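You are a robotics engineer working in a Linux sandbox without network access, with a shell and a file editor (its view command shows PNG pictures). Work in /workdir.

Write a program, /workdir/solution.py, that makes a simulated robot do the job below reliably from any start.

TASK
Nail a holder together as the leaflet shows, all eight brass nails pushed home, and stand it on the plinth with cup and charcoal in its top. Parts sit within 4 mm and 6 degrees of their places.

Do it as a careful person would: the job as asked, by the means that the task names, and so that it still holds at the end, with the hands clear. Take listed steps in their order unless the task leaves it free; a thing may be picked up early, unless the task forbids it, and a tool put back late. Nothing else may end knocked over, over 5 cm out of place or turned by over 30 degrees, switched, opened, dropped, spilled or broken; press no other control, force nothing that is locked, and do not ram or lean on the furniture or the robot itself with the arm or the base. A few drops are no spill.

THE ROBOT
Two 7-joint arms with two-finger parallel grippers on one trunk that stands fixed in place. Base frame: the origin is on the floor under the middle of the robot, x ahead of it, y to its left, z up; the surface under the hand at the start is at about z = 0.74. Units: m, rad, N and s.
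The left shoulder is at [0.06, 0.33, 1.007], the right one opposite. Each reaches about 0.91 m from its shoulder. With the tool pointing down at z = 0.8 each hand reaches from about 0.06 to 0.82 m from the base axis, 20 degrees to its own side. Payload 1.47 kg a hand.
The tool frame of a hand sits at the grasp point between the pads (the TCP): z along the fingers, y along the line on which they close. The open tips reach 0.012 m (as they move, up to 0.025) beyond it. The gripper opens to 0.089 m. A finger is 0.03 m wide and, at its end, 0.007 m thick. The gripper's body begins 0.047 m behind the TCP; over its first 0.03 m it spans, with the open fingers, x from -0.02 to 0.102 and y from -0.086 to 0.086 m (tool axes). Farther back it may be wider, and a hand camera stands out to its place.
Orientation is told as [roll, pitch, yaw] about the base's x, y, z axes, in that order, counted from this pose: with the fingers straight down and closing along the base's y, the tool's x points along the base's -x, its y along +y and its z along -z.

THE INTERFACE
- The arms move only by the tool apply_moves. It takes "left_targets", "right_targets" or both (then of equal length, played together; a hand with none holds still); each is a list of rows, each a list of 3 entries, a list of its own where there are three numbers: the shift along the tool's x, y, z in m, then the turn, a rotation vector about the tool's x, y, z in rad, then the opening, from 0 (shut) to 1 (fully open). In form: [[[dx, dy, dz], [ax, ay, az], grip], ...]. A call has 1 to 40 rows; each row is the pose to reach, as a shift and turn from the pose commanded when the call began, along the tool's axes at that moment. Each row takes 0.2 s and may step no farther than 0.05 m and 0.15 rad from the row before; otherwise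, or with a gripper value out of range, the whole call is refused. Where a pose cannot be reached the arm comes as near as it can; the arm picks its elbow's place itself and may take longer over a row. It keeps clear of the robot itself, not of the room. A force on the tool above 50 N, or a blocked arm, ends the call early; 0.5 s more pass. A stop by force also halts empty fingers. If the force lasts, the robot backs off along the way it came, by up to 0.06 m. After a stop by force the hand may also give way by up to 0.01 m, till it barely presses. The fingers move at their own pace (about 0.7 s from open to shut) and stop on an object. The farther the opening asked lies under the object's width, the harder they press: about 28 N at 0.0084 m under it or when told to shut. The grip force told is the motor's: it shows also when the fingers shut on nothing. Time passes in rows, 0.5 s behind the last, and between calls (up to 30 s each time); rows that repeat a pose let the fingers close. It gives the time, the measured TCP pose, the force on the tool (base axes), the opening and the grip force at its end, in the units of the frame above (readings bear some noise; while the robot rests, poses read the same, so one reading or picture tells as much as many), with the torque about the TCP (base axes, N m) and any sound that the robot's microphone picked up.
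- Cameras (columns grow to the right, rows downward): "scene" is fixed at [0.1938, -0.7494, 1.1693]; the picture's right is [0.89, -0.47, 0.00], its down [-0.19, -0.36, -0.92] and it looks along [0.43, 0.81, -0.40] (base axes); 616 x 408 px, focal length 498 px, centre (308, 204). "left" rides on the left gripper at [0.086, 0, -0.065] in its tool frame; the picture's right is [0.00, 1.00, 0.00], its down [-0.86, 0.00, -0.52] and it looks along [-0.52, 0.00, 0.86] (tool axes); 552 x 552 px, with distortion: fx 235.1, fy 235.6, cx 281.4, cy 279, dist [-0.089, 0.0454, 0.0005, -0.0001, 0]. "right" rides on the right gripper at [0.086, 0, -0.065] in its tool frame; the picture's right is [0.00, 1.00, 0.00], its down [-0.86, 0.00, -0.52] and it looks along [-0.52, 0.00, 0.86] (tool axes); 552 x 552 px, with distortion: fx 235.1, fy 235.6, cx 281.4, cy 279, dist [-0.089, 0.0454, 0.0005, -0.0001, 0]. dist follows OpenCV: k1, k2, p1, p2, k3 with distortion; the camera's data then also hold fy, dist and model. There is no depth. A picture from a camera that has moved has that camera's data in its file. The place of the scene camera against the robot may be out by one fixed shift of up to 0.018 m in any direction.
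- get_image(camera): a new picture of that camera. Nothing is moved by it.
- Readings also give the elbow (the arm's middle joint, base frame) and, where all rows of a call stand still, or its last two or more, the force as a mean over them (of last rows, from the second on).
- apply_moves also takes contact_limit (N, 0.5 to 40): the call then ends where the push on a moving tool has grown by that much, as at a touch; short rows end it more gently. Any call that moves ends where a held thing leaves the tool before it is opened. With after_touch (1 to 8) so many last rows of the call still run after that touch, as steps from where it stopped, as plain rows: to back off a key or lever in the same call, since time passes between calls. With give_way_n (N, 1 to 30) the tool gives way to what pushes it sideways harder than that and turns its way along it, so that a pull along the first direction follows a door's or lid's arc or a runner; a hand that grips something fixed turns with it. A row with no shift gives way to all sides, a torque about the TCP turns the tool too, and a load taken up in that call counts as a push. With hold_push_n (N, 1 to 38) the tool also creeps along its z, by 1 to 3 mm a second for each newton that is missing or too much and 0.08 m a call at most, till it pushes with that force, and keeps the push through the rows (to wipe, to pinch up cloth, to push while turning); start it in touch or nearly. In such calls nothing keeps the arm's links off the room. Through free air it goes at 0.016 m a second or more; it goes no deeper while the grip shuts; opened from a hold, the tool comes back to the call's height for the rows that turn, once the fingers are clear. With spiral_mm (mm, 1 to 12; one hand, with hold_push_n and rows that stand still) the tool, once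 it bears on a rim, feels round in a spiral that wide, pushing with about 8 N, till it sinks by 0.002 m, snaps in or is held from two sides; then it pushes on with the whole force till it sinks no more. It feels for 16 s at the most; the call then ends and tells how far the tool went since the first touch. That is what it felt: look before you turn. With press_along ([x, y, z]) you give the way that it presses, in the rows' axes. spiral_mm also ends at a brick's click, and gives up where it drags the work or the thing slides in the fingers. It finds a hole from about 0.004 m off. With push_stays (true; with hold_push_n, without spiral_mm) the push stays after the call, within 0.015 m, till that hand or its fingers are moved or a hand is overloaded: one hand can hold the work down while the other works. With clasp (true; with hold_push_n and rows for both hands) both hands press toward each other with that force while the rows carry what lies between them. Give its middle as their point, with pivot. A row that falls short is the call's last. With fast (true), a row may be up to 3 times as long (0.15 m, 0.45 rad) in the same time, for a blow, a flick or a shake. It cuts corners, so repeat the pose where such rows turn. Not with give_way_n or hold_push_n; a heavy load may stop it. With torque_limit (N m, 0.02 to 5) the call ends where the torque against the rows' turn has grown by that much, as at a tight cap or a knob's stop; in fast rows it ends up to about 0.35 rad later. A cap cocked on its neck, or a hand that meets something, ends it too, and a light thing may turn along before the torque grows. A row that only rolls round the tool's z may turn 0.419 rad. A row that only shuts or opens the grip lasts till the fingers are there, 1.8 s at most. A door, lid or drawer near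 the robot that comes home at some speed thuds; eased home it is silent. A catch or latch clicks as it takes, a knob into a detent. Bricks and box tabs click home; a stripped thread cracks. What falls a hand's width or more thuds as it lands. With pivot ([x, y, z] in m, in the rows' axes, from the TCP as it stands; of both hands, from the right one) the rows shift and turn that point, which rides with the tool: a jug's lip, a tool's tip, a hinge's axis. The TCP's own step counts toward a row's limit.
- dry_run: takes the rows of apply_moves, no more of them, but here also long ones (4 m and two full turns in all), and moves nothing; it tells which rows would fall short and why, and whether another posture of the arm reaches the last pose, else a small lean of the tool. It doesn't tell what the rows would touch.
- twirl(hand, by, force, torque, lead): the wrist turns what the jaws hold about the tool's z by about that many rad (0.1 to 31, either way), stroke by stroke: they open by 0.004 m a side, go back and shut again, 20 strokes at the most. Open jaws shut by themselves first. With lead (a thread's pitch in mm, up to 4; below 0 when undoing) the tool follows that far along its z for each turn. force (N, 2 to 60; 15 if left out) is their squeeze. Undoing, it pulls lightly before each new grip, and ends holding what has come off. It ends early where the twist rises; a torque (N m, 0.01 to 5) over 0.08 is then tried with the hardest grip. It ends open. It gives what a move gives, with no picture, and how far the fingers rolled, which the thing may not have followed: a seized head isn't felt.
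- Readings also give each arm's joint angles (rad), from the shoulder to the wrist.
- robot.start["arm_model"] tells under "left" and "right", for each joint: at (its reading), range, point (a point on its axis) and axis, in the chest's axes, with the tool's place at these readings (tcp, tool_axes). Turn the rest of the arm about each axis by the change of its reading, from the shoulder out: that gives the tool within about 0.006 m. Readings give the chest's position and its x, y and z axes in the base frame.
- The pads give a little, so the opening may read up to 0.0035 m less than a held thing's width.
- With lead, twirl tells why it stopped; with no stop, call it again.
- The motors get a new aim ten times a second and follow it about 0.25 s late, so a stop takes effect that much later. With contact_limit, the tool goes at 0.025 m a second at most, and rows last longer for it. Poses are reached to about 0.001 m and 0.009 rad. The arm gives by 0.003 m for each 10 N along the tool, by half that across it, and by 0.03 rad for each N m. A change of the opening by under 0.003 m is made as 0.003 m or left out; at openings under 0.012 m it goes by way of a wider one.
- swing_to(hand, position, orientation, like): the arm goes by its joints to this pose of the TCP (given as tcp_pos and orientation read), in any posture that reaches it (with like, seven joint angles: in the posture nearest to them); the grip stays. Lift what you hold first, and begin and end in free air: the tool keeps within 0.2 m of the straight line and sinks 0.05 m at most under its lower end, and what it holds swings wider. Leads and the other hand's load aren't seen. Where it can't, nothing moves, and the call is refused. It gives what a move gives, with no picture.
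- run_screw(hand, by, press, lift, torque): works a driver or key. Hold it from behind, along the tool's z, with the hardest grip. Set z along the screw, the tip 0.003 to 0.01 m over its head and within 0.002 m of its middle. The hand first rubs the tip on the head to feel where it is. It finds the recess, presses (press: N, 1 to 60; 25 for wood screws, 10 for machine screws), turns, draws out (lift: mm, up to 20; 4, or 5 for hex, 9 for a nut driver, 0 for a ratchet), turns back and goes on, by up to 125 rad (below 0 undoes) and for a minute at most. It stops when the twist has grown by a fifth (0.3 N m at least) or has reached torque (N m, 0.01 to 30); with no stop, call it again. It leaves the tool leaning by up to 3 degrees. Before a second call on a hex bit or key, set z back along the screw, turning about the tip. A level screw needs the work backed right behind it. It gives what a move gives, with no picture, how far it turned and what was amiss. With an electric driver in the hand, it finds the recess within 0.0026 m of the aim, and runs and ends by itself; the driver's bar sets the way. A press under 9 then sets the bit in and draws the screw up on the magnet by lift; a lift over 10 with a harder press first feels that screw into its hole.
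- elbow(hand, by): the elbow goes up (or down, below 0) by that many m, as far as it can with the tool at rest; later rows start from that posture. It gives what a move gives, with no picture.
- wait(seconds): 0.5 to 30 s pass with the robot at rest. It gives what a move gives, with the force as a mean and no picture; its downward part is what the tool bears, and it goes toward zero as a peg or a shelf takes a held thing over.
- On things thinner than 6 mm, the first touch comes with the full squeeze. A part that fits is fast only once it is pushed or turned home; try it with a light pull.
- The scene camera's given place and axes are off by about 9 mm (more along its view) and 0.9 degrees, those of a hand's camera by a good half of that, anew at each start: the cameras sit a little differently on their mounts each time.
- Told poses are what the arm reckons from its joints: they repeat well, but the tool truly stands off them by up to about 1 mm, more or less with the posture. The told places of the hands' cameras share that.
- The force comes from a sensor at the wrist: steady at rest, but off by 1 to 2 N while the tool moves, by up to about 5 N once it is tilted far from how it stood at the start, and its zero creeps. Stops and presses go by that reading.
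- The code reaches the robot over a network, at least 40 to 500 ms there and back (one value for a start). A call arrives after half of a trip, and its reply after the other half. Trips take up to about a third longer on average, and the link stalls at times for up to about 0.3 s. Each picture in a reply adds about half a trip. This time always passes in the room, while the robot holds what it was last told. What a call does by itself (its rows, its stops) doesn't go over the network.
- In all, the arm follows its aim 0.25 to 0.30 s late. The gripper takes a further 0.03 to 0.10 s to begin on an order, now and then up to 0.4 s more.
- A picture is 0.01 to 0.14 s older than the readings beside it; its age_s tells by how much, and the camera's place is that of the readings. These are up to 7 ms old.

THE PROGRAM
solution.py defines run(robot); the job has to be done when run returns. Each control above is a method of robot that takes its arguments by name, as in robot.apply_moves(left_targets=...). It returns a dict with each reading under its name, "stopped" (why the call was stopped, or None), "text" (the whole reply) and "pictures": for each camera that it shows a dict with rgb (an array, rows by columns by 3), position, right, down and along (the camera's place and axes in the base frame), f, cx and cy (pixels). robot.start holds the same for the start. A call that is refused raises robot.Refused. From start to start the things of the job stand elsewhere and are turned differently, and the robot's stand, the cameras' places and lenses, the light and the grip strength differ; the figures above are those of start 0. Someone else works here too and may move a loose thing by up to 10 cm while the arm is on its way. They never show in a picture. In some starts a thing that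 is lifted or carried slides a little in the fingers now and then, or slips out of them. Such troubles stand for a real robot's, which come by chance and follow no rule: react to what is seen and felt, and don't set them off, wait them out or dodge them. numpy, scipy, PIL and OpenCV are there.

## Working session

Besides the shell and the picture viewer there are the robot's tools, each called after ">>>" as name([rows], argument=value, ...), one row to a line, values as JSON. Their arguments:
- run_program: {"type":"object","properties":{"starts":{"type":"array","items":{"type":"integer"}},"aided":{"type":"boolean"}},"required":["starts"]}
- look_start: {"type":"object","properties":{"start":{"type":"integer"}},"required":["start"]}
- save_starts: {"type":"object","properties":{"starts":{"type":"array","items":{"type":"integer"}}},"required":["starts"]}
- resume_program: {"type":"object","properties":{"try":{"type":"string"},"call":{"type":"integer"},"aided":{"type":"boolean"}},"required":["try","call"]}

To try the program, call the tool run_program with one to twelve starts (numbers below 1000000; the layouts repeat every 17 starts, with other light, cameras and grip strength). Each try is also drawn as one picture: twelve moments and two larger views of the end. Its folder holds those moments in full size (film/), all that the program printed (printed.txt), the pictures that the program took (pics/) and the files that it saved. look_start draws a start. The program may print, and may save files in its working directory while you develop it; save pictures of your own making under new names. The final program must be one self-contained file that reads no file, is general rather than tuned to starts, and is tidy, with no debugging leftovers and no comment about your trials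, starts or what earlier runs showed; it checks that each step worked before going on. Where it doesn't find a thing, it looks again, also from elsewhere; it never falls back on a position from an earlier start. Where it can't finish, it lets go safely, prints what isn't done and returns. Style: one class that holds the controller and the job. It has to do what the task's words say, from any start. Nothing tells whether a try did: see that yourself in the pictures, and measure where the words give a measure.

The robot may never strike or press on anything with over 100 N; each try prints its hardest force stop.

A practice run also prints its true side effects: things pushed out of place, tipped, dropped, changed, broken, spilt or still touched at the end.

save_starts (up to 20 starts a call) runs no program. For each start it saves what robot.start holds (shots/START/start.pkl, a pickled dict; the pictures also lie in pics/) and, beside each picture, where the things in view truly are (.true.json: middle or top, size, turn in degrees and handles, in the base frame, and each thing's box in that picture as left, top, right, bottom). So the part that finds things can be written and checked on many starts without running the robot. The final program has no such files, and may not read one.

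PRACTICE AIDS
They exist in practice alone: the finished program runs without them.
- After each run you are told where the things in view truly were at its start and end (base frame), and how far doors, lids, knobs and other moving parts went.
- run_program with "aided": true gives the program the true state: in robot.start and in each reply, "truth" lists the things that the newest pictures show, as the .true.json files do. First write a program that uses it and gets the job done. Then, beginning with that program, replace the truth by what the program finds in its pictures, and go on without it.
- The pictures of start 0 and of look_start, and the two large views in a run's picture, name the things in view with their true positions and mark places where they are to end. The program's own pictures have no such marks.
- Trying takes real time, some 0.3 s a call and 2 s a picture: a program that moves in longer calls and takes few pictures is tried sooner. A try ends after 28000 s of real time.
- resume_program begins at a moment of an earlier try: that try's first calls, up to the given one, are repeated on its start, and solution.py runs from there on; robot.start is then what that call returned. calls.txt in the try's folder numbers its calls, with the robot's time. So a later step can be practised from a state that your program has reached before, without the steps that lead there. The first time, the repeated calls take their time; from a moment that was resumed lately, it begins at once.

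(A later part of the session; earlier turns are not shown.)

>>> run_program(starts=[9,0,1,3,7,10], aided=true)

```text
start 9: the program ran to its end; ended at 103 s after 43 calls; force stops 0; side effects: none; picture: runs/013_start9/film.png
truly, at the start (base frame, m): small plinth middle [0.553, -0.188, 0.76], turned -77.0 degrees; drilled side panel middle [0.414, 0.326, 0.78], turned -104.0 degrees; drilled side panel middle [0.367, 0.338, 0.78], turned -104.0 degrees; drilled keyhole panel middle [0.558, 0.344, 0.764], turned 170.0 degrees; drilled keyhole panel middle [0.58, 0.467, 0.764], turned 170.0 degrees; tin cup middle [0.642, -0.362, 0.76], turned 169.0 degrees; charcoal tablet middle [0.455, -0.393, 0.748], turned 168.0 degrees; brass dome nail middle [0.387, 0.049, 0.744], turned 7.0 degrees; brass dome nail middle [0.411, -0.363, 0.744], turned 56.0 degrees; brass dome nail middle [0.351, 0.01, 0.744], turned -23.0 degrees; brass dome nail middle [0.353, -0.35, 0.744], turned 29.0 degrees; brass dome nail middle [0.342, -0.306, 0.744], turned -82.0 degrees; brass dome nail middle [0.39, -0.083, 0.744], turned -47.0 degrees; nail block middle [0.412, -0.22, 0.746], turned -90.0 degrees; leaflet middle [0.746, 0.04, 0.873], turned -90.0 degrees; slotted block middle [0.39, 0.332, 0.754], turned -104.0 degrees
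truly, at the end (base frame, m): small plinth middle [0.553, -0.188, 0.76], turned -77.0 degrees; drilled side panel middle [0.533, 0.182, 0.802], turned -175.0 degrees; drilled side panel middle [0.367, 0.338, 0.78], turned -104.0 degrees; drilled keyhole panel middle [0.558, 0.344, 0.764], turned 170.0 degrees; drilled keyhole panel middle [0.58, 0.467, 0.764], turned 170.0 degrees; tin cup middle [0.642, -0.362, 0.76], turned 169.0 degrees; charcoal tablet middle [0.455, -0.393, 0.748], turned 168.0 degrees; brass dome nail middle [0.342, -0.306, 0.744], turned -82.0 degrees; brass dome nail middle [0.39, -0.083, 0.744], turned -47.0 degrees; leaflet middle [0.746, 0.04, 0.873], turned -90.0 degrees; slotted block middle [0.391, 0.332, 0.754], turned -104.0 degrees; panel rest middle [0.569, 0.403, 0.75], turned -100.0 degrees; nail block middle [0.412, -0.22, 0.746], turned -90.0 degrees
FAILED stand the second side panel in bay A the right arm finds no free way
real 162 cpu 51

start 0: the program ran to its end; ended at 564 s after 274 calls; force stops 0; side effects: none; picture: runs/013_start0/film.png
truly, at the start (base frame, m): small plinth middle [0.582, -0.112, 0.76], turned -143.0 degrees; drilled side panel middle [0.466, 0.355, 0.78], turned -90.0 degrees; drilled side panel middle [0.418, 0.355, 0.78], turned -90.0 degrees; drilled keyhole panel middle [0.603, 0.369, 0.764], turned 173.0 degrees; drilled keyhole panel middle [0.618, 0.493, 0.764], turned 173.0 degrees; tin cup middle [0.433, -0.009, 0.76], turned 56.0 degrees; charcoal tablet middle [0.487, -0.308, 0.748], turned 15.0 degrees; brass dome nail middle [0.419, -0.341, 0.744], turned 139.0 degrees; brass dome nail middle [0.769, -0.264, 0.744], turned -87.0 degrees; brass dome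 nail middle [0.659, -0.259, 0.744], turned 104.0 degrees; brass dome nail middle [0.396, 0.097, 0.744], turned -157.0 degrees; brass dome nail middle [0.663, -0.347, 0.744], turned -26.0 degrees; brass dome nail middle [0.427, 0.167, 0.744], turned 12.0 degrees; brass dome nail middle [0.605, -0.25, 0.744], turned -136.0 degrees; nail block middle [0.462, -0.17, 0.746], turned -90.0 degrees; slotted block middle [0.442, 0.355, 0.754], turned -90.0 degrees
truly, at the end (base frame, m): small plinth middle [0.582, -0.112, 0.76], turned -143.0 degrees; drilled side panel middle [0.583, 0.233, 0.802], turned -175.0 degrees; drilled side panel middle [0.583, 0.158, 0.802], turned 175.0 degrees; drilled keyhole panel middle [0.603, 0.369, 0.764], turned 173.0 degrees; drilled keyhole panel middle [0.584, 0.195, 0.834], turned 180.0 degrees; tin cup middle [0.433, -0.009, 0.76], turned 56.0 degrees; charcoal tablet middle [0.487, -0.308, 0.748], turned 15.0 degrees; brass dome nail middle [0.633, 0.237, 0.835], turned 108.0 degrees; brass dome nail middle [0.769, -0.264, 0.744], turned -87.0 degrees; brass dome nail middle [0.659, -0.259, 0.744], turned 104.0 degrees; brass dome nail middle [0.633, 0.154, 0.834], turned 89.0 degrees; brass dome nail middle [0.663, -0.347, 0.744], turned -26.0 degrees; brass dome nail middle [0.423, 0.087, 0.744], turned 169.0 degrees; brass dome nail middle [0.533, 0.161, 0.828], turned 92.0 degrees; brass dome nail middle [0.533, 0.229, 0.828], turned 87.0 degrees; leaflet middle [0.79, 0.081, 0.873], turned -90.0 degrees
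FAILED turn it over into bay B the left arm finds no free way
real 526 cpu 99

start 1: the program ran to its end; ended at 201 s after 96 calls; force stops 0; side effects: none; picture: runs/013_start1/film.png
truly, at the start (base frame, m): small plinth middle [0.607, -0.075, 0.76], turned -90.0 degrees; drilled side panel middle [0.441, 0.482, 0.78], turned -88.0 degrees; drilled side panel middle [0.393, 0.481, 0.78], turned -88.0 degrees; drilled keyhole panel middle [0.702, 0.436, 0.764], turned -152.0 degrees; drilled keyhole panel middle [0.642, 0.546, 0.764], turned -152.0 degrees; tin cup middle [0.574, -0.222, 0.76], turned 88.0 degrees; charcoal tablet middle [0.461, -0.274, 0.748], turned -50.0 degrees; brass dome nail middle [0.4, 0.079, 0.744], turned -108.0 degrees; brass dome nail middle [0.522, -0.311, 0.744], turned 138.0 degrees; brass dome nail middle [0.524, -0.069, 0.744], turned -119.0 degrees; brass dome nail middle [0.389, -0.226, 0.744], turned -62.0 degrees; brass dome nail middle [0.393, 0.031, 0.744], turned -4.0 degrees; brass dome nail middle [0.468, 0.051, 0.744], turned -33.0 degrees; nail block middle [0.462, -0.12, 0.746], turned -90.0 degrees; leaflet middle [0.798, 0.123, 0.873], turned -91.0 degrees
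truly, at the end (base frame, m): small plinth middle [0.607, -0.075, 0.76], turned -90.0 degrees; drilled side panel middle [0.583, 0.283, 0.802], turned -175.0 degrees; drilled side panel middle [0.582, 0.207, 0.802], turned 175.0 degrees; drilled keyhole panel middle [0.702, 0.436, 0.764], turned -152.0 degrees; drilled keyhole panel middle [0.642, 0.546, 0.764], turned -152.0 degrees; brass dome nail middle [0.524, -0.069, 0.744], turned -119.0 degrees; brass dome nail middle [0.644, -0.007, 0.744], turned 178.0 degrees; brass dome nail middle [0.468, 0.051, 0.744], turned -33.0 degrees; leaflet middle [0.798, 0.123, 0.873], turned -91.0 degrees; nail block middle [0.462, -0.12, 0.746], turned -90.0 degrees; panel rest middle [0.673, 0.489, 0.75], turned -62.0 degrees; slotted block middle [0.416, 0.481, 0.754], turned -88.0 degrees
FAILED stand the second side panel in bay A the left arm finds no free way
real 230 cpu 50

start 3: the program ran to its end; ended at 114 s after 76 calls; force stops 0; side effects: none; picture: runs/013_start3/film.png
truly, at the start (base frame, m): small plinth middle [0.663, -0.139, 0.76], turned 70.0 degrees; drilled side panel middle [0.515, 0.335, 0.78], turned -74.0 degrees; drilled side panel middle [0.469, 0.322, 0.78], turned -74.0 degrees; drilled keyhole panel middle [0.642, 0.291, 0.764], turned 179.0 degrees; drilled keyhole panel middle [0.644, 0.416, 0.764], turned 179.0 degrees; tin cup middle [0.669, -0.343, 0.76], turned 102.0 degrees; charcoal tablet middle [0.576, -0.337, 0.748], turned 176.0 degrees; brass dome nail middle [0.436, -0.114, 0.744], turned -171.0 degrees; brass dome nail middle [0.433, -0.318, 0.744], turned -173.0 degrees; brass dome nail middle [0.457, -0.171, 0.744], turned 82.0 degrees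; brass dome nail middle [0.595, -0.278, 0.744], turned 109.0 degrees; brass dome nail middle [0.478, 0.081, 0.744], turned -156.0 degrees; brass dome nail middle [0.458, -0.213, 0.744], turned -114.0 degrees; brass dome nail middle [0.573, -0.115, 0.744], turned -175.0 degrees; nail block middle [0.512, -0.22, 0.746], turned -90.0 degrees; slotted block middle [0.492, 0.329, 0.754], turned -74.0 degrees
truly, at the end (base frame, m): small plinth middle [0.663, -0.139, 0.76], turned 70.0 degrees; drilled side panel middle [0.633, 0.183, 0.802], turned -175.0 degrees; drilled side panel middle [0.469, 0.323, 0.78], turned -74.0 degrees; drilled keyhole panel middle [0.642, 0.291, 0.764], turned 179.0 degrees; drilled keyhole panel middle [0.644, 0.416, 0.764], turned 179.0 degrees; tin cup middle [0.669, -0.343, 0.76], turned 102.0 degrees; charcoal tablet middle [0.576, -0.337, 0.748], turned 176.0 degrees; brass dome nail middle [0.436, -0.114, 0.744], turned -171.0 degrees; brass dome nail middle [0.433, -0.318, 0.744], turned -173.0 degrees; leaflet middle [0.843, 0.084, 0.873], turned -91.0 degrees; slotted block middle [0.492, 0.329, 0.754], turned -74.0 degrees; panel rest middle [0.643, 0.351, 0.75], turned -91.0 degrees; nail block middle [0.512, -0.22, 0.746], turned -90.0 degrees
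FAILED stand the first side panel in bay A the left arm finds no free way
real 163 cpu 40

start 7: the program ran to its end; ended at 337 s after 139 calls; force stops 0; side effects: hj nail6 is still touched; picture: runs/013_start7/film.png
truly, at the start (base frame, m): small plinth middle [0.554, -0.366, 0.76], turned 125.0 degrees; drilled side panel middle [0.335, 0.212, 0.78], turned -90.0 degrees; drilled side panel middle [0.287, 0.211, 0.78], turned -90.0 degrees; drilled keyhole panel middle [0.531, 0.297, 0.764], turned -179.0 degrees; drilled keyhole panel middle [0.529, 0.422, 0.764], turned -179.0 degrees; tin cup middle [0.31, -0.447, 0.76], turned -51.0 degrees; charcoal tablet middle [0.305, -0.149, 0.748], turned -34.0 degrees; brass dome nail middle [0.333, -0.028, 0.744], turned 120.0 degrees; brass dome nail middle [0.444, -0.348, 0.744], turned -159.0 degrees; brass dome nail middle [0.434, -0.407, 0.744], turned 148.0 degrees; brass dome nail middle [0.282, -0.205, 0.744], turned 149.0 degrees; brass dome nail middle [0.459, -0.247, 0.744], turned 76.0 degrees; brass dome nail middle [0.346, 0.036, 0.744], turned -70.0 degrees; brass dome nail middle [0.557, -0.265, 0.744], turned -73.0 degrees; brass dome nail middle [0.504, -0.27, 0.744], turned 52.0 degrees; leaflet middle [0.697, -0.001, 0.873], turned -90.0 degrees
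truly, at the end (base frame, m): small plinth middle [0.554, -0.366, 0.76], turned 125.0 degrees; drilled side panel middle [0.483, 0.133, 0.802], turned -175.0 degrees; drilled side panel middle [0.483, 0.057, 0.802], turned 175.0 degrees; drilled keyhole panel middle [0.483, 0.095, 0.834], turned -180.0 degrees; drilled keyhole panel middle [0.529, 0.422, 0.764], turned -179.0 degrees; tin cup middle [0.31, -0.447, 0.76], turned -51.0 degrees; charcoal tablet middle [0.305, -0.149, 0.748], turned -34.0 degrees; brass dome nail middle [0.333, -0.028, 0.744], turned 120.0 degrees; brass dome nail middle [0.433, 0.061, 0.828], turned -47.0 degrees; brass dome nail middle [0.434, -0.407, 0.744], turned 148.0 degrees; brass dome nail middle [0.282, -0.205, 0.744], turned 149.0 degrees; brass dome nail middle [0.346, 0.036, 0.744], turned -70.0 degrees; brass dome nail middle [0.424, -0.088, 0.953], turned -110.0 degrees; nail block middle [0.362, -0.27, 0.746], turned -90.0 degrees; leaflet middle [0.697, -0.001, 0.873], turned -90.0 degrees; slotted block middle [0.311, 0.212, 0.754], turned -90.0 degrees
FAILED nail the first keyhole panel the right arm finds no free way
real 374 cpu 111

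start 10: the program ran to its end; ended at 156 s after 95 calls; force stops 0; side effects: none; picture: runs/013_start10/film.png
truly, at the start (base frame, m): small plinth middle [0.576, -0.227, 0.76], turned -96.0 degrees; drilled side panel middle [0.47, 0.322, 0.78], turned -98.0 degrees; drilled side panel middle [0.423, 0.328, 0.78], turned -98.0 degrees; drilled keyhole panel middle [0.628, 0.295, 0.764], turned -169.0 degrees; drilled keyhole panel middle [0.603, 0.417, 0.764], turned -169.0 degrees; tin cup middle [0.566, -0.368, 0.76], turned -112.0 degrees; charcoal tablet middle [0.413, -0.065, 0.748], turned 28.0 degrees; brass dome nail middle [0.555, -0.468, 0.744], turned -173.0 degrees; brass dome nail middle [0.641, -0.38, 0.744], turned -63.0 degrees; brass dome nail middle [0.683, -0.445, 0.744], turned 176.0 degrees; nail block middle [0.462, -0.27, 0.746], turned -90.0 degrees; slotted block middle [0.447, 0.325, 0.754], turned -98.0 degrees
truly, at the end (base frame, m): small plinth middle [0.576, -0.227, 0.76], turned -96.0 degrees; drilled side panel middle [0.583, 0.133, 0.802], turned -175.0 degrees; drilled side panel middle [0.583, 0.058, 0.802], turned 175.0 degrees; drilled keyhole panel middle [0.628, 0.295, 0.764], turned -169.0 degrees; drilled keyhole panel middle [0.603, 0.417, 0.764], turned -169.0 degrees; tin cup middle [0.566, -0.368, 0.76], turned -112.0 degrees; charcoal tablet middle [0.413, -0.065, 0.748], turned 28.0 degrees; brass dome nail middle [0.555, -0.468, 0.744], turned -173.0 degrees; brass dome nail middle [0.641, -0.38, 0.744], turned -63.0 degrees; brass dome nail middle [0.683, -0.445, 0.744], turned 176.0 degrees; brass dome nail middle [0.42, -0.01, 0.744], turned 172.0 degrees; leaflet middle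 [0.796, -0.01, 0.873], turned -90.0 degrees; slotted block middle [0.447, 0.325, 0.754], turned -98.0 degrees; panel rest middle [0.616, 0.353, 0.75], turned -79.0 degrees; nail block middle [0.462, -0.27, 0.746], turned -90.0 degrees
FAILED stand the second side panel in bay A the right arm finds no free way
real 193 cpu 50
```

```bash
cd /workdir && for s in 9 1 3 10; do echo == $s; grep -m1 -B6 -A3 -E 'TROUBLE|REFUSED' runs/013_start$s/log.txt | cut -c1-190;  grep -E 'TROUBLE|REFUSED' runs/013_start$s/log.txt | uniq -c | cut -c1-120; done; for s in 0 7; do echo == $s; grep -E 'TROUBLE|REFUSED|TRUE|pressed|pushed|hole \[|in hand|aside|stopped' runs/013_start$s/log.txt | uniq -c | cut -c1-220; done
```

```text
== 9
#43 103s   . pic 17 r put<place
#43 103s refit side panel 1 0.8674 <[533.6 183 802.2] [1.2 -0.1 4.8]> by [0.5429 -0.0592 0.324] [1.2214 0.0177 -0.1689]
#43 103s sits side panel 1 0.0005 0.0218
#43 103s === STATE 43 after stand the first side panel in bay A
#43 103s === STEP stand the second side panel in bay A
#43 103s fetch side panel 2 right 0.5401 right 0.5462 <[529.1 107.9 837.7] [-0 10 175.4]>
#43 103s TROUBLE the right arm finds no free way
#43 103s fetch side panel 2 right 0.5401 right 0.5462 <[529.1 107.9 837.7] [-0 10 175.4]>
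#43 103s TROUBLE the right arm finds no free way
#43 103s fetch side panel 2 right 0.5401 right 0.5462 <[529.1 107.9 837.7] [-0 10 175.4]>
      4 #43 103s TROUBLE the right arm finds no free way
== 1
#58 146s   . move l <[583 206.8 884.8] [0 -0.4 175.4]> e [-0.2 -0.3 -0.1] F [0.4 -0.4 -0.8] w 23.5 0
#59 147s   . move l <[583.2 206.8 885.2] [0 -0.4 175.4]> e [-0 -0.3 0.3] F [0.2 -0.4 -0.6] w 88.3 0.1
#60 147s   . pic 21 l put<place
#61 147s   . pic 22 r put<place
#61 147s refit side panel 2 0.8117 <[576.9 207.9 801.2] [0.4 0.1 -4.7]> by [-6.3282 0.8431 -0.8119] [0.4313 0.0421 -0.0323]
#61 147s sits side panel 2 0.0065 0.0075
#61 147s TROUBLE the side panel 2 doesn't sit in its place
#61 147s fetch side panel 2 left 0.3058 left 0.0232 <[583.3 207.3 836.2] [-0 -0 175.3]>
#62 153s   . swing l <[577.1 207.4 876.3] [-0.4 0 175.4]> e [0.1 -0.3 0.9] F [0.5 -0.4 -0.4] w 88.3 0 q [0.2 0.3 0.1 1.9 -0 0.9 0.2]
#63 153s   . pic 23 l take<fetch
      1 #61 147s TROUBLE the side panel 2 doesn't sit in its place
      1 #77 179s TROUBLE the side panel 2 doesn't sit in its place
      1 #77 179s REFUSED it found no way there; nothing moved
      1 #78 185s REFUSED it found no way there; nothing moved
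      2 #79 187s REFUSED it found no way there; nothing moved
      1 #80 189s REFUSED it found no way there; nothing moved
      1 #80 189s TROUBLE the left arm finds no free way
      1 #80 189s REFUSED it found no way there; nothing moved
      2 #81 194s REFUSED it found no way there; nothing moved
      1 #82 196s REFUSED it found no way there; nothing moved
      2 #83 198s REFUSED it found no way there; nothing moved
      1 #84 200s REFUSED it found no way there; nothing moved
      1 #84 200s TROUBLE the left arm finds no free way
== 3
#40 94s   . move l <[633.4 182.8 889.9] [-0.1 0.2 -175.3]> e [-0.1 -0.9 0.8] F [-0.1 0.1 -0.3] w 24.1 0
#41 96s   . move l <[633.1 183.6 889.8] [-0.1 0.3 -175.2]> e [-0.4 -0.1 0.7] F [-0.1 0.1 -0.5] w 88.6 0.2
#42 96s   . pic 16 l put<place
#43 96s   . pic 17 r put<place
#43 96s refit side panel 1 0.8363 <[632.1 182.9 798.2] [-0.3 0.1 4.6]> by [-1.7189 -0.8552 -3.7077] [-0.3567 0.0339 -0.2768]
#43 96s sits side panel 1 0.0044 0.0064
#43 96s TROUBLE the side panel 1 doesn't sit in its place
#43 96s fetch side panel 1 left 1.9241 left 0.0202 <[634 183.9 836.2] [-0 0 -175.3]>
#43 96s REFUSED it found no way there; nothing moved
#44 98s   . swing l <[632.7 183.4 931.4] [0 0.3 -175.3]> e [0 -0.1 0.3] F [0.2 0.1 0.1] w 88.6 0.1 q [0.2 0.4 0.1 1.6 -0 1.1 0.4]
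      1 #43 96s TROUBLE the side panel 1 doesn't sit in its place
      1 #43 96s REFUSED it found no way there; nothing moved
      2 #44 98s REFUSED it found no way there; nothing moved
      2 #45 99s REFUSED it found no way there; nothing moved
      1 #46 100s REFUSED it found no way there; nothing moved
      1 #47 102s REFUSED it found no way there; nothing moved
      1 #47 102s TROUBLE the left arm finds no free way
      1 #47 102s REFUSED it found no way there; nothing moved
      2 #48 104s REFUSED it found no way there; nothing moved
      2 #49 105s REFUSED it found no way there; nothing moved
      1 #50 107s REFUSED it found no way there; nothing moved
      1 #51 108s REFUSED it found no way there; nothing moved
      1 #51 108s TROUBLE the left arm finds no free way
      1 #51 108s REFUSED it found no way there; nothing moved
      2 #52 110s REFUSED it found no way there; nothing moved
      2 #53 112s REFUSED it found no way there; nothing moved
      1 #54 113s REFUSED it found no way there; nothing moved
      1 #55 114s REFUSED it found no way there; nothing moved
      1 #55 114s TROUBLE the left arm finds no free way
== 10
#58 124s   . move l <[584.4 57.7 886.6] [0.1 -0.3 175.3]> e [0.2 -0.3 -0.2] F [-0.1 -0.2 0] w 23.7 0.1
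#59 125s   . move l <[584.3 57.8 886.7] [0.1 -0.3 175.3]> e [0.1 -0.2 -0.1] F [0 0.1 -0.2] w 88.8 0.1
#60 125s   . pic 21 l put<place
#61 125s   . pic 22 r put<place
#61 125s refit side panel 2 0.8455 <[590.5 57.5 802.1] [-0.8 0.3 -4.5]> by [6.8973 -0.5626 -0.0924] [-0.7776 0.3348 0.2294]
#61 125s sits side panel 2 0.0072 0.0148
#61 125s TROUBLE the side panel 2 doesn't sit in its place
#61 125s fetch side panel 2 right 0.0202 right 0.0196 <[583.3 57.7 836.2] [0 0 -4.7]>
#61 125s REFUSED it found no way there; nothing moved
#61 125s REFUSED it found no way there; nothing moved
      1 #61 125s TROUBLE the side panel 2 doesn't sit in its place
      2 #61 125s REFUSED it found no way there; nothing moved
      2 #62 131s REFUSED it found no way there; nothing moved
      4 #63 135s REFUSED it found no way there; nothing moved
      1 #64 138s REFUSED it found no way there; nothing moved
      1 #64 138s TROUBLE the right arm finds no free way
      3 #64 138s REFUSED it found no way there; nothing moved
      3 #65 143s REFUSED it found no way there; nothing moved
      3 #66 145s REFUSED it found no way there; nothing moved
      1 #67 147s REFUSED it found no way there; nothing moved
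      1 #67 147s TROUBLE the right arm finds no free way
      1 #67 147s REFUSED it found no way there; nothing moved
      2 #68 152s REFUSED it found no way there; nothing moved
      2 #69 154s REFUSED it found no way there; nothing moved
      1 #70 156s REFUSED it found no way there; nothing moved
      1 #70 156s TROUBLE the right arm finds no free way
== 0
      1 #106 227s hole [-0.6019 -0.294 -0.0365] 0.3431 [-0.499 0.005 -0.0311] 0.0782
      1 #106 227s in hand <[0.3 0.2 20.9] [-1.1 0.3 90]>
      1 #109 237s pushed to [0.6843 -0.5697 13.524] [-2.2 1 8.8]
      1 #113 248s   . move l <[531 159.4 863.9] [0 3.7 179.5]> e [-0.9 -0.8 26.7] F [-1.6 0.6 3] w 0 21.6 heard: snap stopped in row 27 (left hand): CONTACT
      1 #113 248s pressed to 4.6803 [-1.6 0.6 3]
      1 #116 250s TRUE [([0.533, 0.161, 0.828], 3, [0.817, 0.839])] [0.5321 0.1602 0.8347]
      1 #142 304s hole [-1.0041 -0.59 -0.0606] 0.3633 [-0.9145 -1.5909 -0.0518] 0.0719
      1 #142 304s in hand <[2.1 0.4 17.5] [-2.5 0.1 90]>
      1 #145 315s pushed to [0.6268 -0.4264 11.4711] [-6.1 1.9 13.3]
      1 #149 325s   . move l <[531.5 226.9 863.8] [0.3 3.7 179.3]> e [-0.7 -0.4 26.8] F [-2 0.9 3] w 0 22.1 heard: snap stopped in row 26 (left hand): CONTACT
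      1 #149 325s pressed to 4.7637 [-2 0.9 3]
      1 #152 327s TRUE [([0.533, 0.228, 0.828], 3, [0.817, 0.839])] [0.5324 0.2273 0.8345]
      1 #179 387s hole [-0.6935 0.507 -0.0447] 0.3487 [-1.2893 0.8129 -0.0828] 0.0349
      1 #179 387s in hand <[0.8 0.1 20.3] [-2.8 0.2 90]>
      1 #182 397s pushed to [0.4215 -1.2442 13.726] [-1.7 0.8 8]
      1 #186 408s   . move l <[630.5 151.4 870.1] [0.1 3.9 179.7]> e [-1 -0.3 26.7] F [-0.8 0.7 1.9] w 0 22.4 heard: snap stopped in row 29 (left hand): CONTACT
      1 #186 408s pressed to 4.6667 [-0.8 0.7 1.9]
      1 #189 411s TRUE [([0.633, 0.154, 0.834], 4, [0.823, 0.846])] [0.6317 0.1517 0.8409]
      1 #199 438s   . swing r <[454.9 50.4 862.1] [8.2 17.9 -25.5]> e [11.9 162.1 -35.5] F [4.1 -3.3 1.4] w 0 20.2 q [0.7 0.4 -0 1.9 0.4 0.9 -2.3] stopped (right hand): the held thing left the tool; the commanded pose is
      1 #199 438s TROUBLE the nail 1 slipped out of the right hand
      1 #207 459s REFUSED it found no way there; nothing moved
      1 #227 501s hole [-1.8851 1.1189 -0.1208] 0.3872 [-1.6885 0.8169 -0.1076] 0.1001
      1 #227 501s in hand <[0.6 0.4 20.6] [-3.9 0.1 90]>
      1 #230 512s pushed to [0.7663 -1.7835 12.1952] [-2.6 0.4 9.5]
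      1 #234 523s   . move l <[630.4 236 870.1] [0.1 3.5 179.5]> e [-0.8 -0.4 26.9] F [-0.5 0.3 1.8] w 0 21.9 heard: snap stopped in row 28 (left hand): CONTACT
      1 #234 523s pressed to 4.9414 [-0.5 0.3 1.8]
      1 #237 525s TRUE [([0.633, 0.237, 0.835], 3, [0.823, 0.846])] [0.6314 0.2363 0.8406]
      2 #239 531s REFUSED it found no way there; nothing moved
      2 #240 533s REFUSED it found no way there; nothing moved
      1 #241 535s REFUSED it found no way there; nothing moved
      1 #241 535s TROUBLE the left arm finds no free way
      1 #241 535s REFUSED it found no way there; nothing moved
      2 #242 540s REFUSED it found no way there; nothing moved
      2 #243 542s REFUSED it found no way there; nothing moved
      1 #244 545s REFUSED it found no way there; nothing moved
      1 #244 545s TROUBLE the left arm finds no free way
      1 #244 545s REFUSED it found no way there; nothing moved
      2 #245 549s REFUSED it found no way there; nothing moved
      2 #246 551s REFUSED it found no way there; nothing moved
      1 #247 553s REFUSED it found no way there; nothing moved
      1 #247 553s TROUBLE the left arm finds no free way
      1 #247 553s REFUSED it found no way there; nothing moved
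      2 #248 559s REFUSED it found no way there; nothing moved
      2 #249 561s REFUSED it found no way there; nothing moved
      1 #250 563s REFUSED it found no way there; nothing moved
      1 #250 563s TROUBLE the left arm finds no free way
== 7
      2 #80 168s TROUBLE the right arm finds no free way
      1 #84 200s   . move r <[431.9 -353.6 765.6] [-0.1 0 -158.7]> e [0.4 -0.2 0.2] F [0.3 -0.1 0.6] w 7.6 0.1 stopped in row 7 (right hand): CONTACT
      1 #99 230s REFUSED it found no way there; nothing moved
      1 #104 241s hole [-1.2966 0.2043 -0.0848] 0.2266 [0.5 0.2984 0.031] 0.1026
      1 #104 241s in hand <[0.9 0.4 20.6] [-5.6 -0.1 90]>
      1 #106 248s   . move l <[432.8 61.2 870.3] [-0.1 2 -0.3]> e [-0 0.1 0.3] F [-0.6 -0.2 0.6] w 8.7 28.2 stopped in row 16 (left hand): CONTACT
      1 #107 252s pushed to [-0.5268 0.5424 12.9743] [-4.3 1 13.2]
      1 #111 262s   . move l <[431.6 60.7 863.4] [-0.6 -3.5 -0.1]> e [-0.4 -0.7 26.4] F [-0.1 0.6 2.4] w 0 22 heard: snap stopped in row 24 (left hand): CONTACT
      1 #111 262s pressed to 4.3239 [-0.1 0.6 2.4]
      1 #114 264s TRUE [([0.433, 0.061, 0.828], 3, [0.817, 0.839])] [0.4322 0.0614 0.8345]
      1 #133 306s REFUSED it found no way there; nothing moved
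      1 #133 306s TROUBLE the right arm finds no free way
      1 #133 306s REFUSED it found no way there; nothing moved
      1 #133 306s TROUBLE the right arm finds no free way
      1 #133 306s REFUSED it found no way there; nothing moved
      1 #133 306s TROUBLE the right arm finds no free way
      1 #133 306s REFUSED it found no way there; nothing moved
      1 #133 306s TROUBLE the right arm finds no free way
      1 #133 306s REFUSED it found no way there; nothing moved
      2 #133 306s TROUBLE the right arm finds no free way
```

```bash
cd /workdir && ls src dev runs | head -120 && wc -l src/*.py && cat src/a_math.py src/b_shape.py
```

```text
dev:
base0.py
build.py
cal0.py
crop.py
fitjig.py
fitparts.py
fitparts2.py
geo.py
hooks.py
lib.py
mont.py
ov.py
sub.py
survey.py
t1.py
t_cal.py
t_find.py
t_jig.py
t_map.py
t_nail.py
t_rough.py
t_spots.py
t_truth.py
t_ways.py
tri0.py
x_a.py
x_all.py
x_b.py
x_c.py
x_survey.py

runs:
002_start1
003_start0
004_start0
005_start12
005_start6
006_start0
006_start1
006_start2
006_start3
006_start4
006_start5
006_start7
006_start8
007_start10
007_start11
007_start13
007_start14
007_start15
007_start16
007_start9
008_start9
009_start0
009_start9
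010_start0
010_start1
010_start5
010_start9
011_start1
012_start1
013_start0
013_start1
013_start10
013_start3
013_start7
013_start9

src:
a_math.py
b_shape.py
c_parts.py
d_view.py
e_nail.py
e_ways.py
f_job.py
g_find.py
h_handle.py
i_carry.py
j_work.py
  155 src/a_math.py
  134 src/b_shape.py
  126 src/c_parts.py
  218 src/d_view.py
  103 src/e_nail.py
  113 src/e_ways.py
  323 src/f_job.py
   90 src/g_find.py
   77 src/h_handle.py
  170 src/i_carry.py
  107 src/j_work.py
 1616 total
import contextlib
import functools
import itertools
from types import SimpleNamespace

import cv2
import numpy as np
from scipy.spatial import ConvexHull
from scipy.spatial.distance import cdist
from scipy.spatial.transform import Rotation

MM = 0.001
DEG = np.pi / 180
LEFT, RIGHT = "left", "right"
OTHER = {LEFT: RIGHT, RIGHT: LEFT}


# Poses are 4 x 4 matrices.

def shift(x=0.0, y=0.0, z=0.0):
    pose = np.eye(4)
    pose[:3, 3] = x, y, z
    return pose


def turn(x=0.0, y=0.0, z=0.0):
    pose = np.eye(4)
    pose[:3, :3] = cv2.Rodrigues(np.array([x, y, z], float))[0]
    return pose


def turn_between(a, b):
    return turn(*unit(np.cross(a, b)) * np.arccos(np.clip(np.dot(a, b), -1, 1)))


def inverse(pose):
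    out = np.eye(4)
    out[:3, :3] = pose[:3, :3].T
    out[:3, 3] = -pose[:3, 3] @ pose[:3, :3]
    return out


def rotvec(pose):
    return Rotation.from_matrix(pose[:3, :3]).as_rotvec()


def carry(pose, points):
    return np.asarray(points, float) @ pose[:3, :3].T + pose[:3, 3]


def placed(pose, position):
    out = pose.copy()
    out[:3, 3] = position
    return out


def heading(pose):
    return np.arctan2(pose[1, 0], pose[0, 0])


def norm(v):
    return np.linalg.norm(v, axis=-1)


def unit(v):
    return v / np.maximum(norm(v), 1e-12)[..., None]


def dot(a, b):
    return (a * b).sum(-1)


def wrap(angle):
    return (angle + np.pi) % (2 * np.pi) - np.pi


DOWN = np.diag([-1.0, 1.0, -1.0, 1.0])


# Arm kinematics, from the model that the robot tells.

def arm_from(model, chest):
    tool = np.eye(4)
    tool[:3, :3] = Rotation.from_matrix(np.transpose(model["tool_axes"])).as_matrix()
    tool[:3, 3] = model["tcp"]
    return SimpleNamespace(at=np.array(model["at"]), range=np.array(model["range"]), tool=chest @ tool,
                           point=carry(chest, model["point"]), axis=unit(np.array(model["axis"]) @ chest[:3, :3].T))


def hinge(arm, joint, angles):
    """The motions of one joint turned by each of the angles."""
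    out = np.tile(np.eye(4), (len(angles), 1, 1))
    skew = np.cross(np.eye(3), arm.axis[joint])
    out[:, :3, :3] += np.sin(angles)[:, None, None] * skew + (1 - np.cos(angles))[:, None, None] * (skew @ skew)
    out[:, :3, 3] = arm.point[joint] - out[:, :3, :3] @ arm.point[joint]
    return out


def each(motions, point):
    return motions[:, :3, :3] @ point + motions[:, :3, 3]


def forward(arm, postures):
    """Tool poses, elbows and wrists for rows of joint angles."""
    change = np.atleast_2d(postures) - arm.at
    chain = list(itertools.accumulate((hinge(arm, j, change[:, j]) for j in range(7)), np.matmul))
    return chain[6] @ arm.tool, each(chain[2], arm.point[3]), each(chain[3], arm.point[4])


def longest(arm):
    return norm(arm.point[3] - arm.point[0]) + norm(arm.point[4] - arm.point[3])


def overreach(arm, pose):
    """By how much the arm is too short for a pose."""
    wrist, shoulder = carry(inverse(arm.tool), arm.point[4]), carry(inverse(pose), arm.point[0])
    return np.hypot(norm(shoulder[:2]) - norm(wrist[:2]), shoulder[2] - wrist[2]) - longest(arm)


def angle_about(axis, a, b):
    return np.arctan2(dot(np.cross(a, b), axis), dot(a, b) - dot(a, axis) * dot(b, axis))


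def two_hinges(first, second, a, b, branch):
    """Angles about two axes at right angles that take a to b, and whether there are any."""
    along_first, along_second = dot(b, first), dot(a, second)
    rest = dot(b, b) - along_first ** 2 - along_second ** 2
    between = (along_first[:, None] * first + along_second[:, None] * second
               + (branch * np.sqrt(np.maximum(rest, 0)))[:, None] * np.cross(first, second))
    return angle_about(first, between, b), angle_about(second, a, between), rest >= 0


def postures_for(arm, pose, count=180):
    """Rows of joint angles that reach the pose, spread over the arm's self-motion."""
    shoulder, elbow, wrist = arm.point[0], arm.point[3], arm.point[4]
    last = np.linspace(*arm.range[6], count) - arm.at[6]
    six = pose @ inverse(arm.tool) @ hinge(arm, 6, -last)
    upper, fore = shoulder - elbow, wrist - elbow
    cosine = (dot(upper, upper) + dot(fore, fore) - norm(each(six, wrist) - shoulder) ** 2) / (2 * norm(upper) * norm(fore))
    pick = np.repeat(np.flatnonzero(abs(cosine) < 1), 4)
    if not len(pick):
        return np.zeros((0, 7))
    six, q = six[pick], np.zeros((len(pick), 7))
    bend = angle_about(arm.axis[3], upper, fore)
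    q[:, 6], q[:, 3] = last[pick], np.sign(bend) * np.arccos(cosine[pick]) - bend
    q[:, 5], q[:, 4], good = two_hinges(-arm.axis[5], -arm.axis[4], each(hinge(arm, 3, -q[:, 3]), shoulder) - wrist,
                                        each(np.linalg.inv(six), shoulder) - wrist, np.resize([1, 1, -1, -1], len(q)))
    ball = (six @ hinge(arm, 5, -q[:, 5]) @ hinge(arm, 4, -q[:, 4]) @ hinge(arm, 3, -q[:, 3]))[:, :3, :3]
    q[:, 0], q[:, 1], _ = two_hinges(arm.axis[0], arm.axis[1], np.tile(arm.axis[2], (len(q), 1)),
                                     ball @ arm.axis[2], np.resize([1, -1], len(q)))
    rest = (hinge(arm, 1, -q[:, 1]) @ hinge(arm, 0, -q[:, 0]))[:, :3, :3] @ ball
    q[:, 2] = angle_about(arm.axis[2], arm.axis[1], rest @ arm.axis[1])
    middle = arm.range.mean(1)
    q = wrap(q + arm.at - middle) + middle
    return q[good & (q > arm.range[:, 0]).all(1) & (q < arm.range[:, 1]).all(1)]


# Shapes: corners, edges with the normals of their two faces, and convex solids as rows of planes.

def convex(corners):
    corners = np.array(corners, float) * MM
    hull = ConvexHull(corners)
    edges, faces = [], []
    for i, neighbours in enumerate(hull.neighbors):
        for k, j in enumerate(neighbours):
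            if j > i and hull.equations[i, :3] @ hull.equations[j, :3] < 0.96:
                edges.append(np.delete(hull.simplices[i], k))
                faces.append(hull.equations[[i, j], :3])
    return SimpleNamespace(corners=corners, edges=np.array(edges), faces=np.array(faces),
                           solids=[np.unique(hull.equations.round(5), axis=0)])


def box(x, y, z):
    return convex(list(itertools.product(x, y, z)))


def ring(outline, face):
    """The edges of a closed outline that runs anticlockwise round its material; face is 1 on top, -1 below."""
    corners = np.array(outline, float) * MM
    index = np.arange(len(corners))
    outward = unit(np.cross(np.roll(corners, -1, 0) - corners, [0, 0, 1]))
    return SimpleNamespace(corners=corners, edges=np.c_[index, np.roll(index, -1)], solids=[],
                           faces=np.stack([outward, np.tile([0.0, 0.0, face], (len(index), 1))], 1))


def filling(shape):
    """The same body without edges."""
    return SimpleNamespace(corners=shape.corners, edges=shape.edges[:0], faces=shape.faces[:0], solids=shape.solids)


def union(*shapes):
    first = np.cumsum([0] + [len(s.corners) for s in shapes])
    return SimpleNamespace(corners=np.vstack([s.corners for s in shapes]),
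                           edges=np.vstack([s.edges + n for s, n in zip(shapes, first)]),
                           faces=np.vstack([s.faces for s in shapes]), solids=sum((s.solids for s in shapes), []))


def solids_at(shape, pose):
    back = inverse(pose)
    return [planes @ back for planes in shape.solids]


def moved(shape, pose):
    return SimpleNamespace(corners=carry(pose, shape.corners), edges=shape.edges,
                           faces=shape.faces @ pose[:3, :3].T, solids=solids_at(shape, pose))


def edge_samples(shape, spacing=3 * MM):
    """Points along the edges, with the edges' directions and faces."""
    start, end = shape.corners[shape.edges[:, 0]], shape.corners[shape.edges[:, 1]]
    counts = np.round(norm(end - start) / spacing - 0.3).astype(int)
    edge = np.repeat(np.arange(len(counts)), counts)
    part = np.concatenate([(np.arange(n) + 0.7) / (n + 0.4) for n in counts])[:, None]
    return SimpleNamespace(points=start[edge] * (1 - part) + end[edge] * part, along=unit(end - start)[edge],
                           faces=shape.faces[edge], edge=edge, part=part)


def hidden(eye, points, solids):
    """Which points have a solid between themselves and the eye."""
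    out = np.zeros(len(points), bool)
    rays = points - eye
    for planes in solids:
        height, rate = planes[:, :3] @ eye + planes[:, 3] + 0.3 * MM, rays @ planes[:, :3].T
        crossing = -height / np.where(abs(rate) < 1e-12, 1e-12, rate)
        out |= np.where(rate <= -1e-12, crossing, 0).max(1) < np.where(rate > -1e-12, crossing, 1).min(1)
    return out


def grown(solids, margin):
    return [planes - [0, 0, 0, margin] for planes in solids]


def gap_to(points, solids):
    """A lower bound of each point's distance from the solids."""
    out = np.full(points.shape[:-1], np.inf)
    for planes in solids:
        out = np.minimum(out, (points @ planes[:, :3].T + planes[:, 3]).max(-1))
    return out


def tip_reach(width):
    """How far the finger tips stand beyond the TCP at an opening."""
    return np.sqrt(0.055 ** 2 - (width / 2 - 0.0085) ** 2) - 0.0298


def hand_shape(width, margin=0.0):
    """Fingers, knuckles and body of a hand, in its tool frame."""
    half, tip, m = width / 2 / MM, tip_reach(width) / MM, margin / MM
    parts = [convex([(x * a, y * b, z) for x, y, z in ((25 + m, 52 + m, m - 46), (37 + m, 52 + m, -150))
                     for a in (-1, 1) for b in (-1, 1)])]
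    for side in (-1, 1):
        parts.append(box((-16 - m, 16 + m), (side * (half - m), side * (half + 7 + m)), (tip - 55, tip + m)))
        parts.append(box((-9 - m, 9 + m), (side * half, side * (half + 14 + m)), (tip - 55, tip - 11 + m)))
        parts.append(convex([(x, side * y, z) for x in (-17 - m, 17 + m) for y, z in (
            (half - m, tip - 42 + m), (half + 19 + m, tip - 42 + m), (half * 0.8 + 52 + m, tip - 64 - half / 3 + m),
            (half * 0.8 + 52 + m, -85), (10, -85))]))
    return union(*parts)


@functools.lru_cache(None)
def whole_hand(width_mm):
    """A hand with its camera, its cable and the wrist."""
    return union(hand_shape(width_mm * MM), box((-62, -30), (-20, 20), (-123, -77)), box((30, 116), (-22, 22), (-122, -57)),
                 convex([(55 * np.cos(a), 55 * np.sin(a), z) for a in np.arange(8) * np.pi / 4 for z in (-150, -330)]))


def filled(corners):
    """Points all over a convex body."""
    pairs = np.array(list(itertools.combinations(corners, 2)))
    return np.vstack([corners] + [pairs[:, 0] * part + pairs[:, 1] * (1 - part) for part in (0.25, 0.5, 0.75)])


@functools.lru_cache(None)
def hand_probes(width_mm):
    """Points that stand for the hand in its tool frame, and the room that each needs."""
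    half, tip = width_mm / 2, tip_reach(width_mm * MM) / MM
    bodies = [(1.5, [(x * a, 50 * b, z) for x, z in ((20, -47), (23, -77)) for a in (-1, 1) for b in (-1, 0, 1)]),
              (3, [(x * a, y * b, z) for x, y, z in ((27, 49, -95), (37, 42, -150)) for a in (-1, 1) for b in (-1, 1)]),
              (2, list(itertools.product((-56, -35), (-16, 16), (-118, -80.5))))]
    for side in (-1, 1):
        bodies += [(0, [(a * x, side * y, z) for a in (-1, 1) for y in (half, half + 7) for x, z in ((13, tip), (15.5, tip - 4))]),
                   (0.5, list(itertools.product((-15.5, 15.5), (side * half, side * (half + 7)), (tip - 42, tip - 8)))),
                   (0.5, list(itertools.product((-9, 9), [side * (half + 13)], (tip - 42, tip - 10)))),
                   (2, [(a * x, side * y, z) for a in (-1, 1) for x, y, z in (
                       (16, half + 2, tip - 42), (16, half + 18, tip - 42), (9, half * 0.8 + 51, tip - 59 - half / 2.5))])]
    groups = [(room, filled(np.array(corners, float))) for room, corners in bodies]
    groups += [(24, [(89, 0, -82)]), (14, [(70, 0, -100), (52, 0, -112)]), (54, [(0, 0, z) for z in (-170, -210, -250)])]
    return (np.vstack([points for _, points in groups]) * MM,
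            np.concatenate([np.full(len(points), room) for room, points in groups]) * MM)
```

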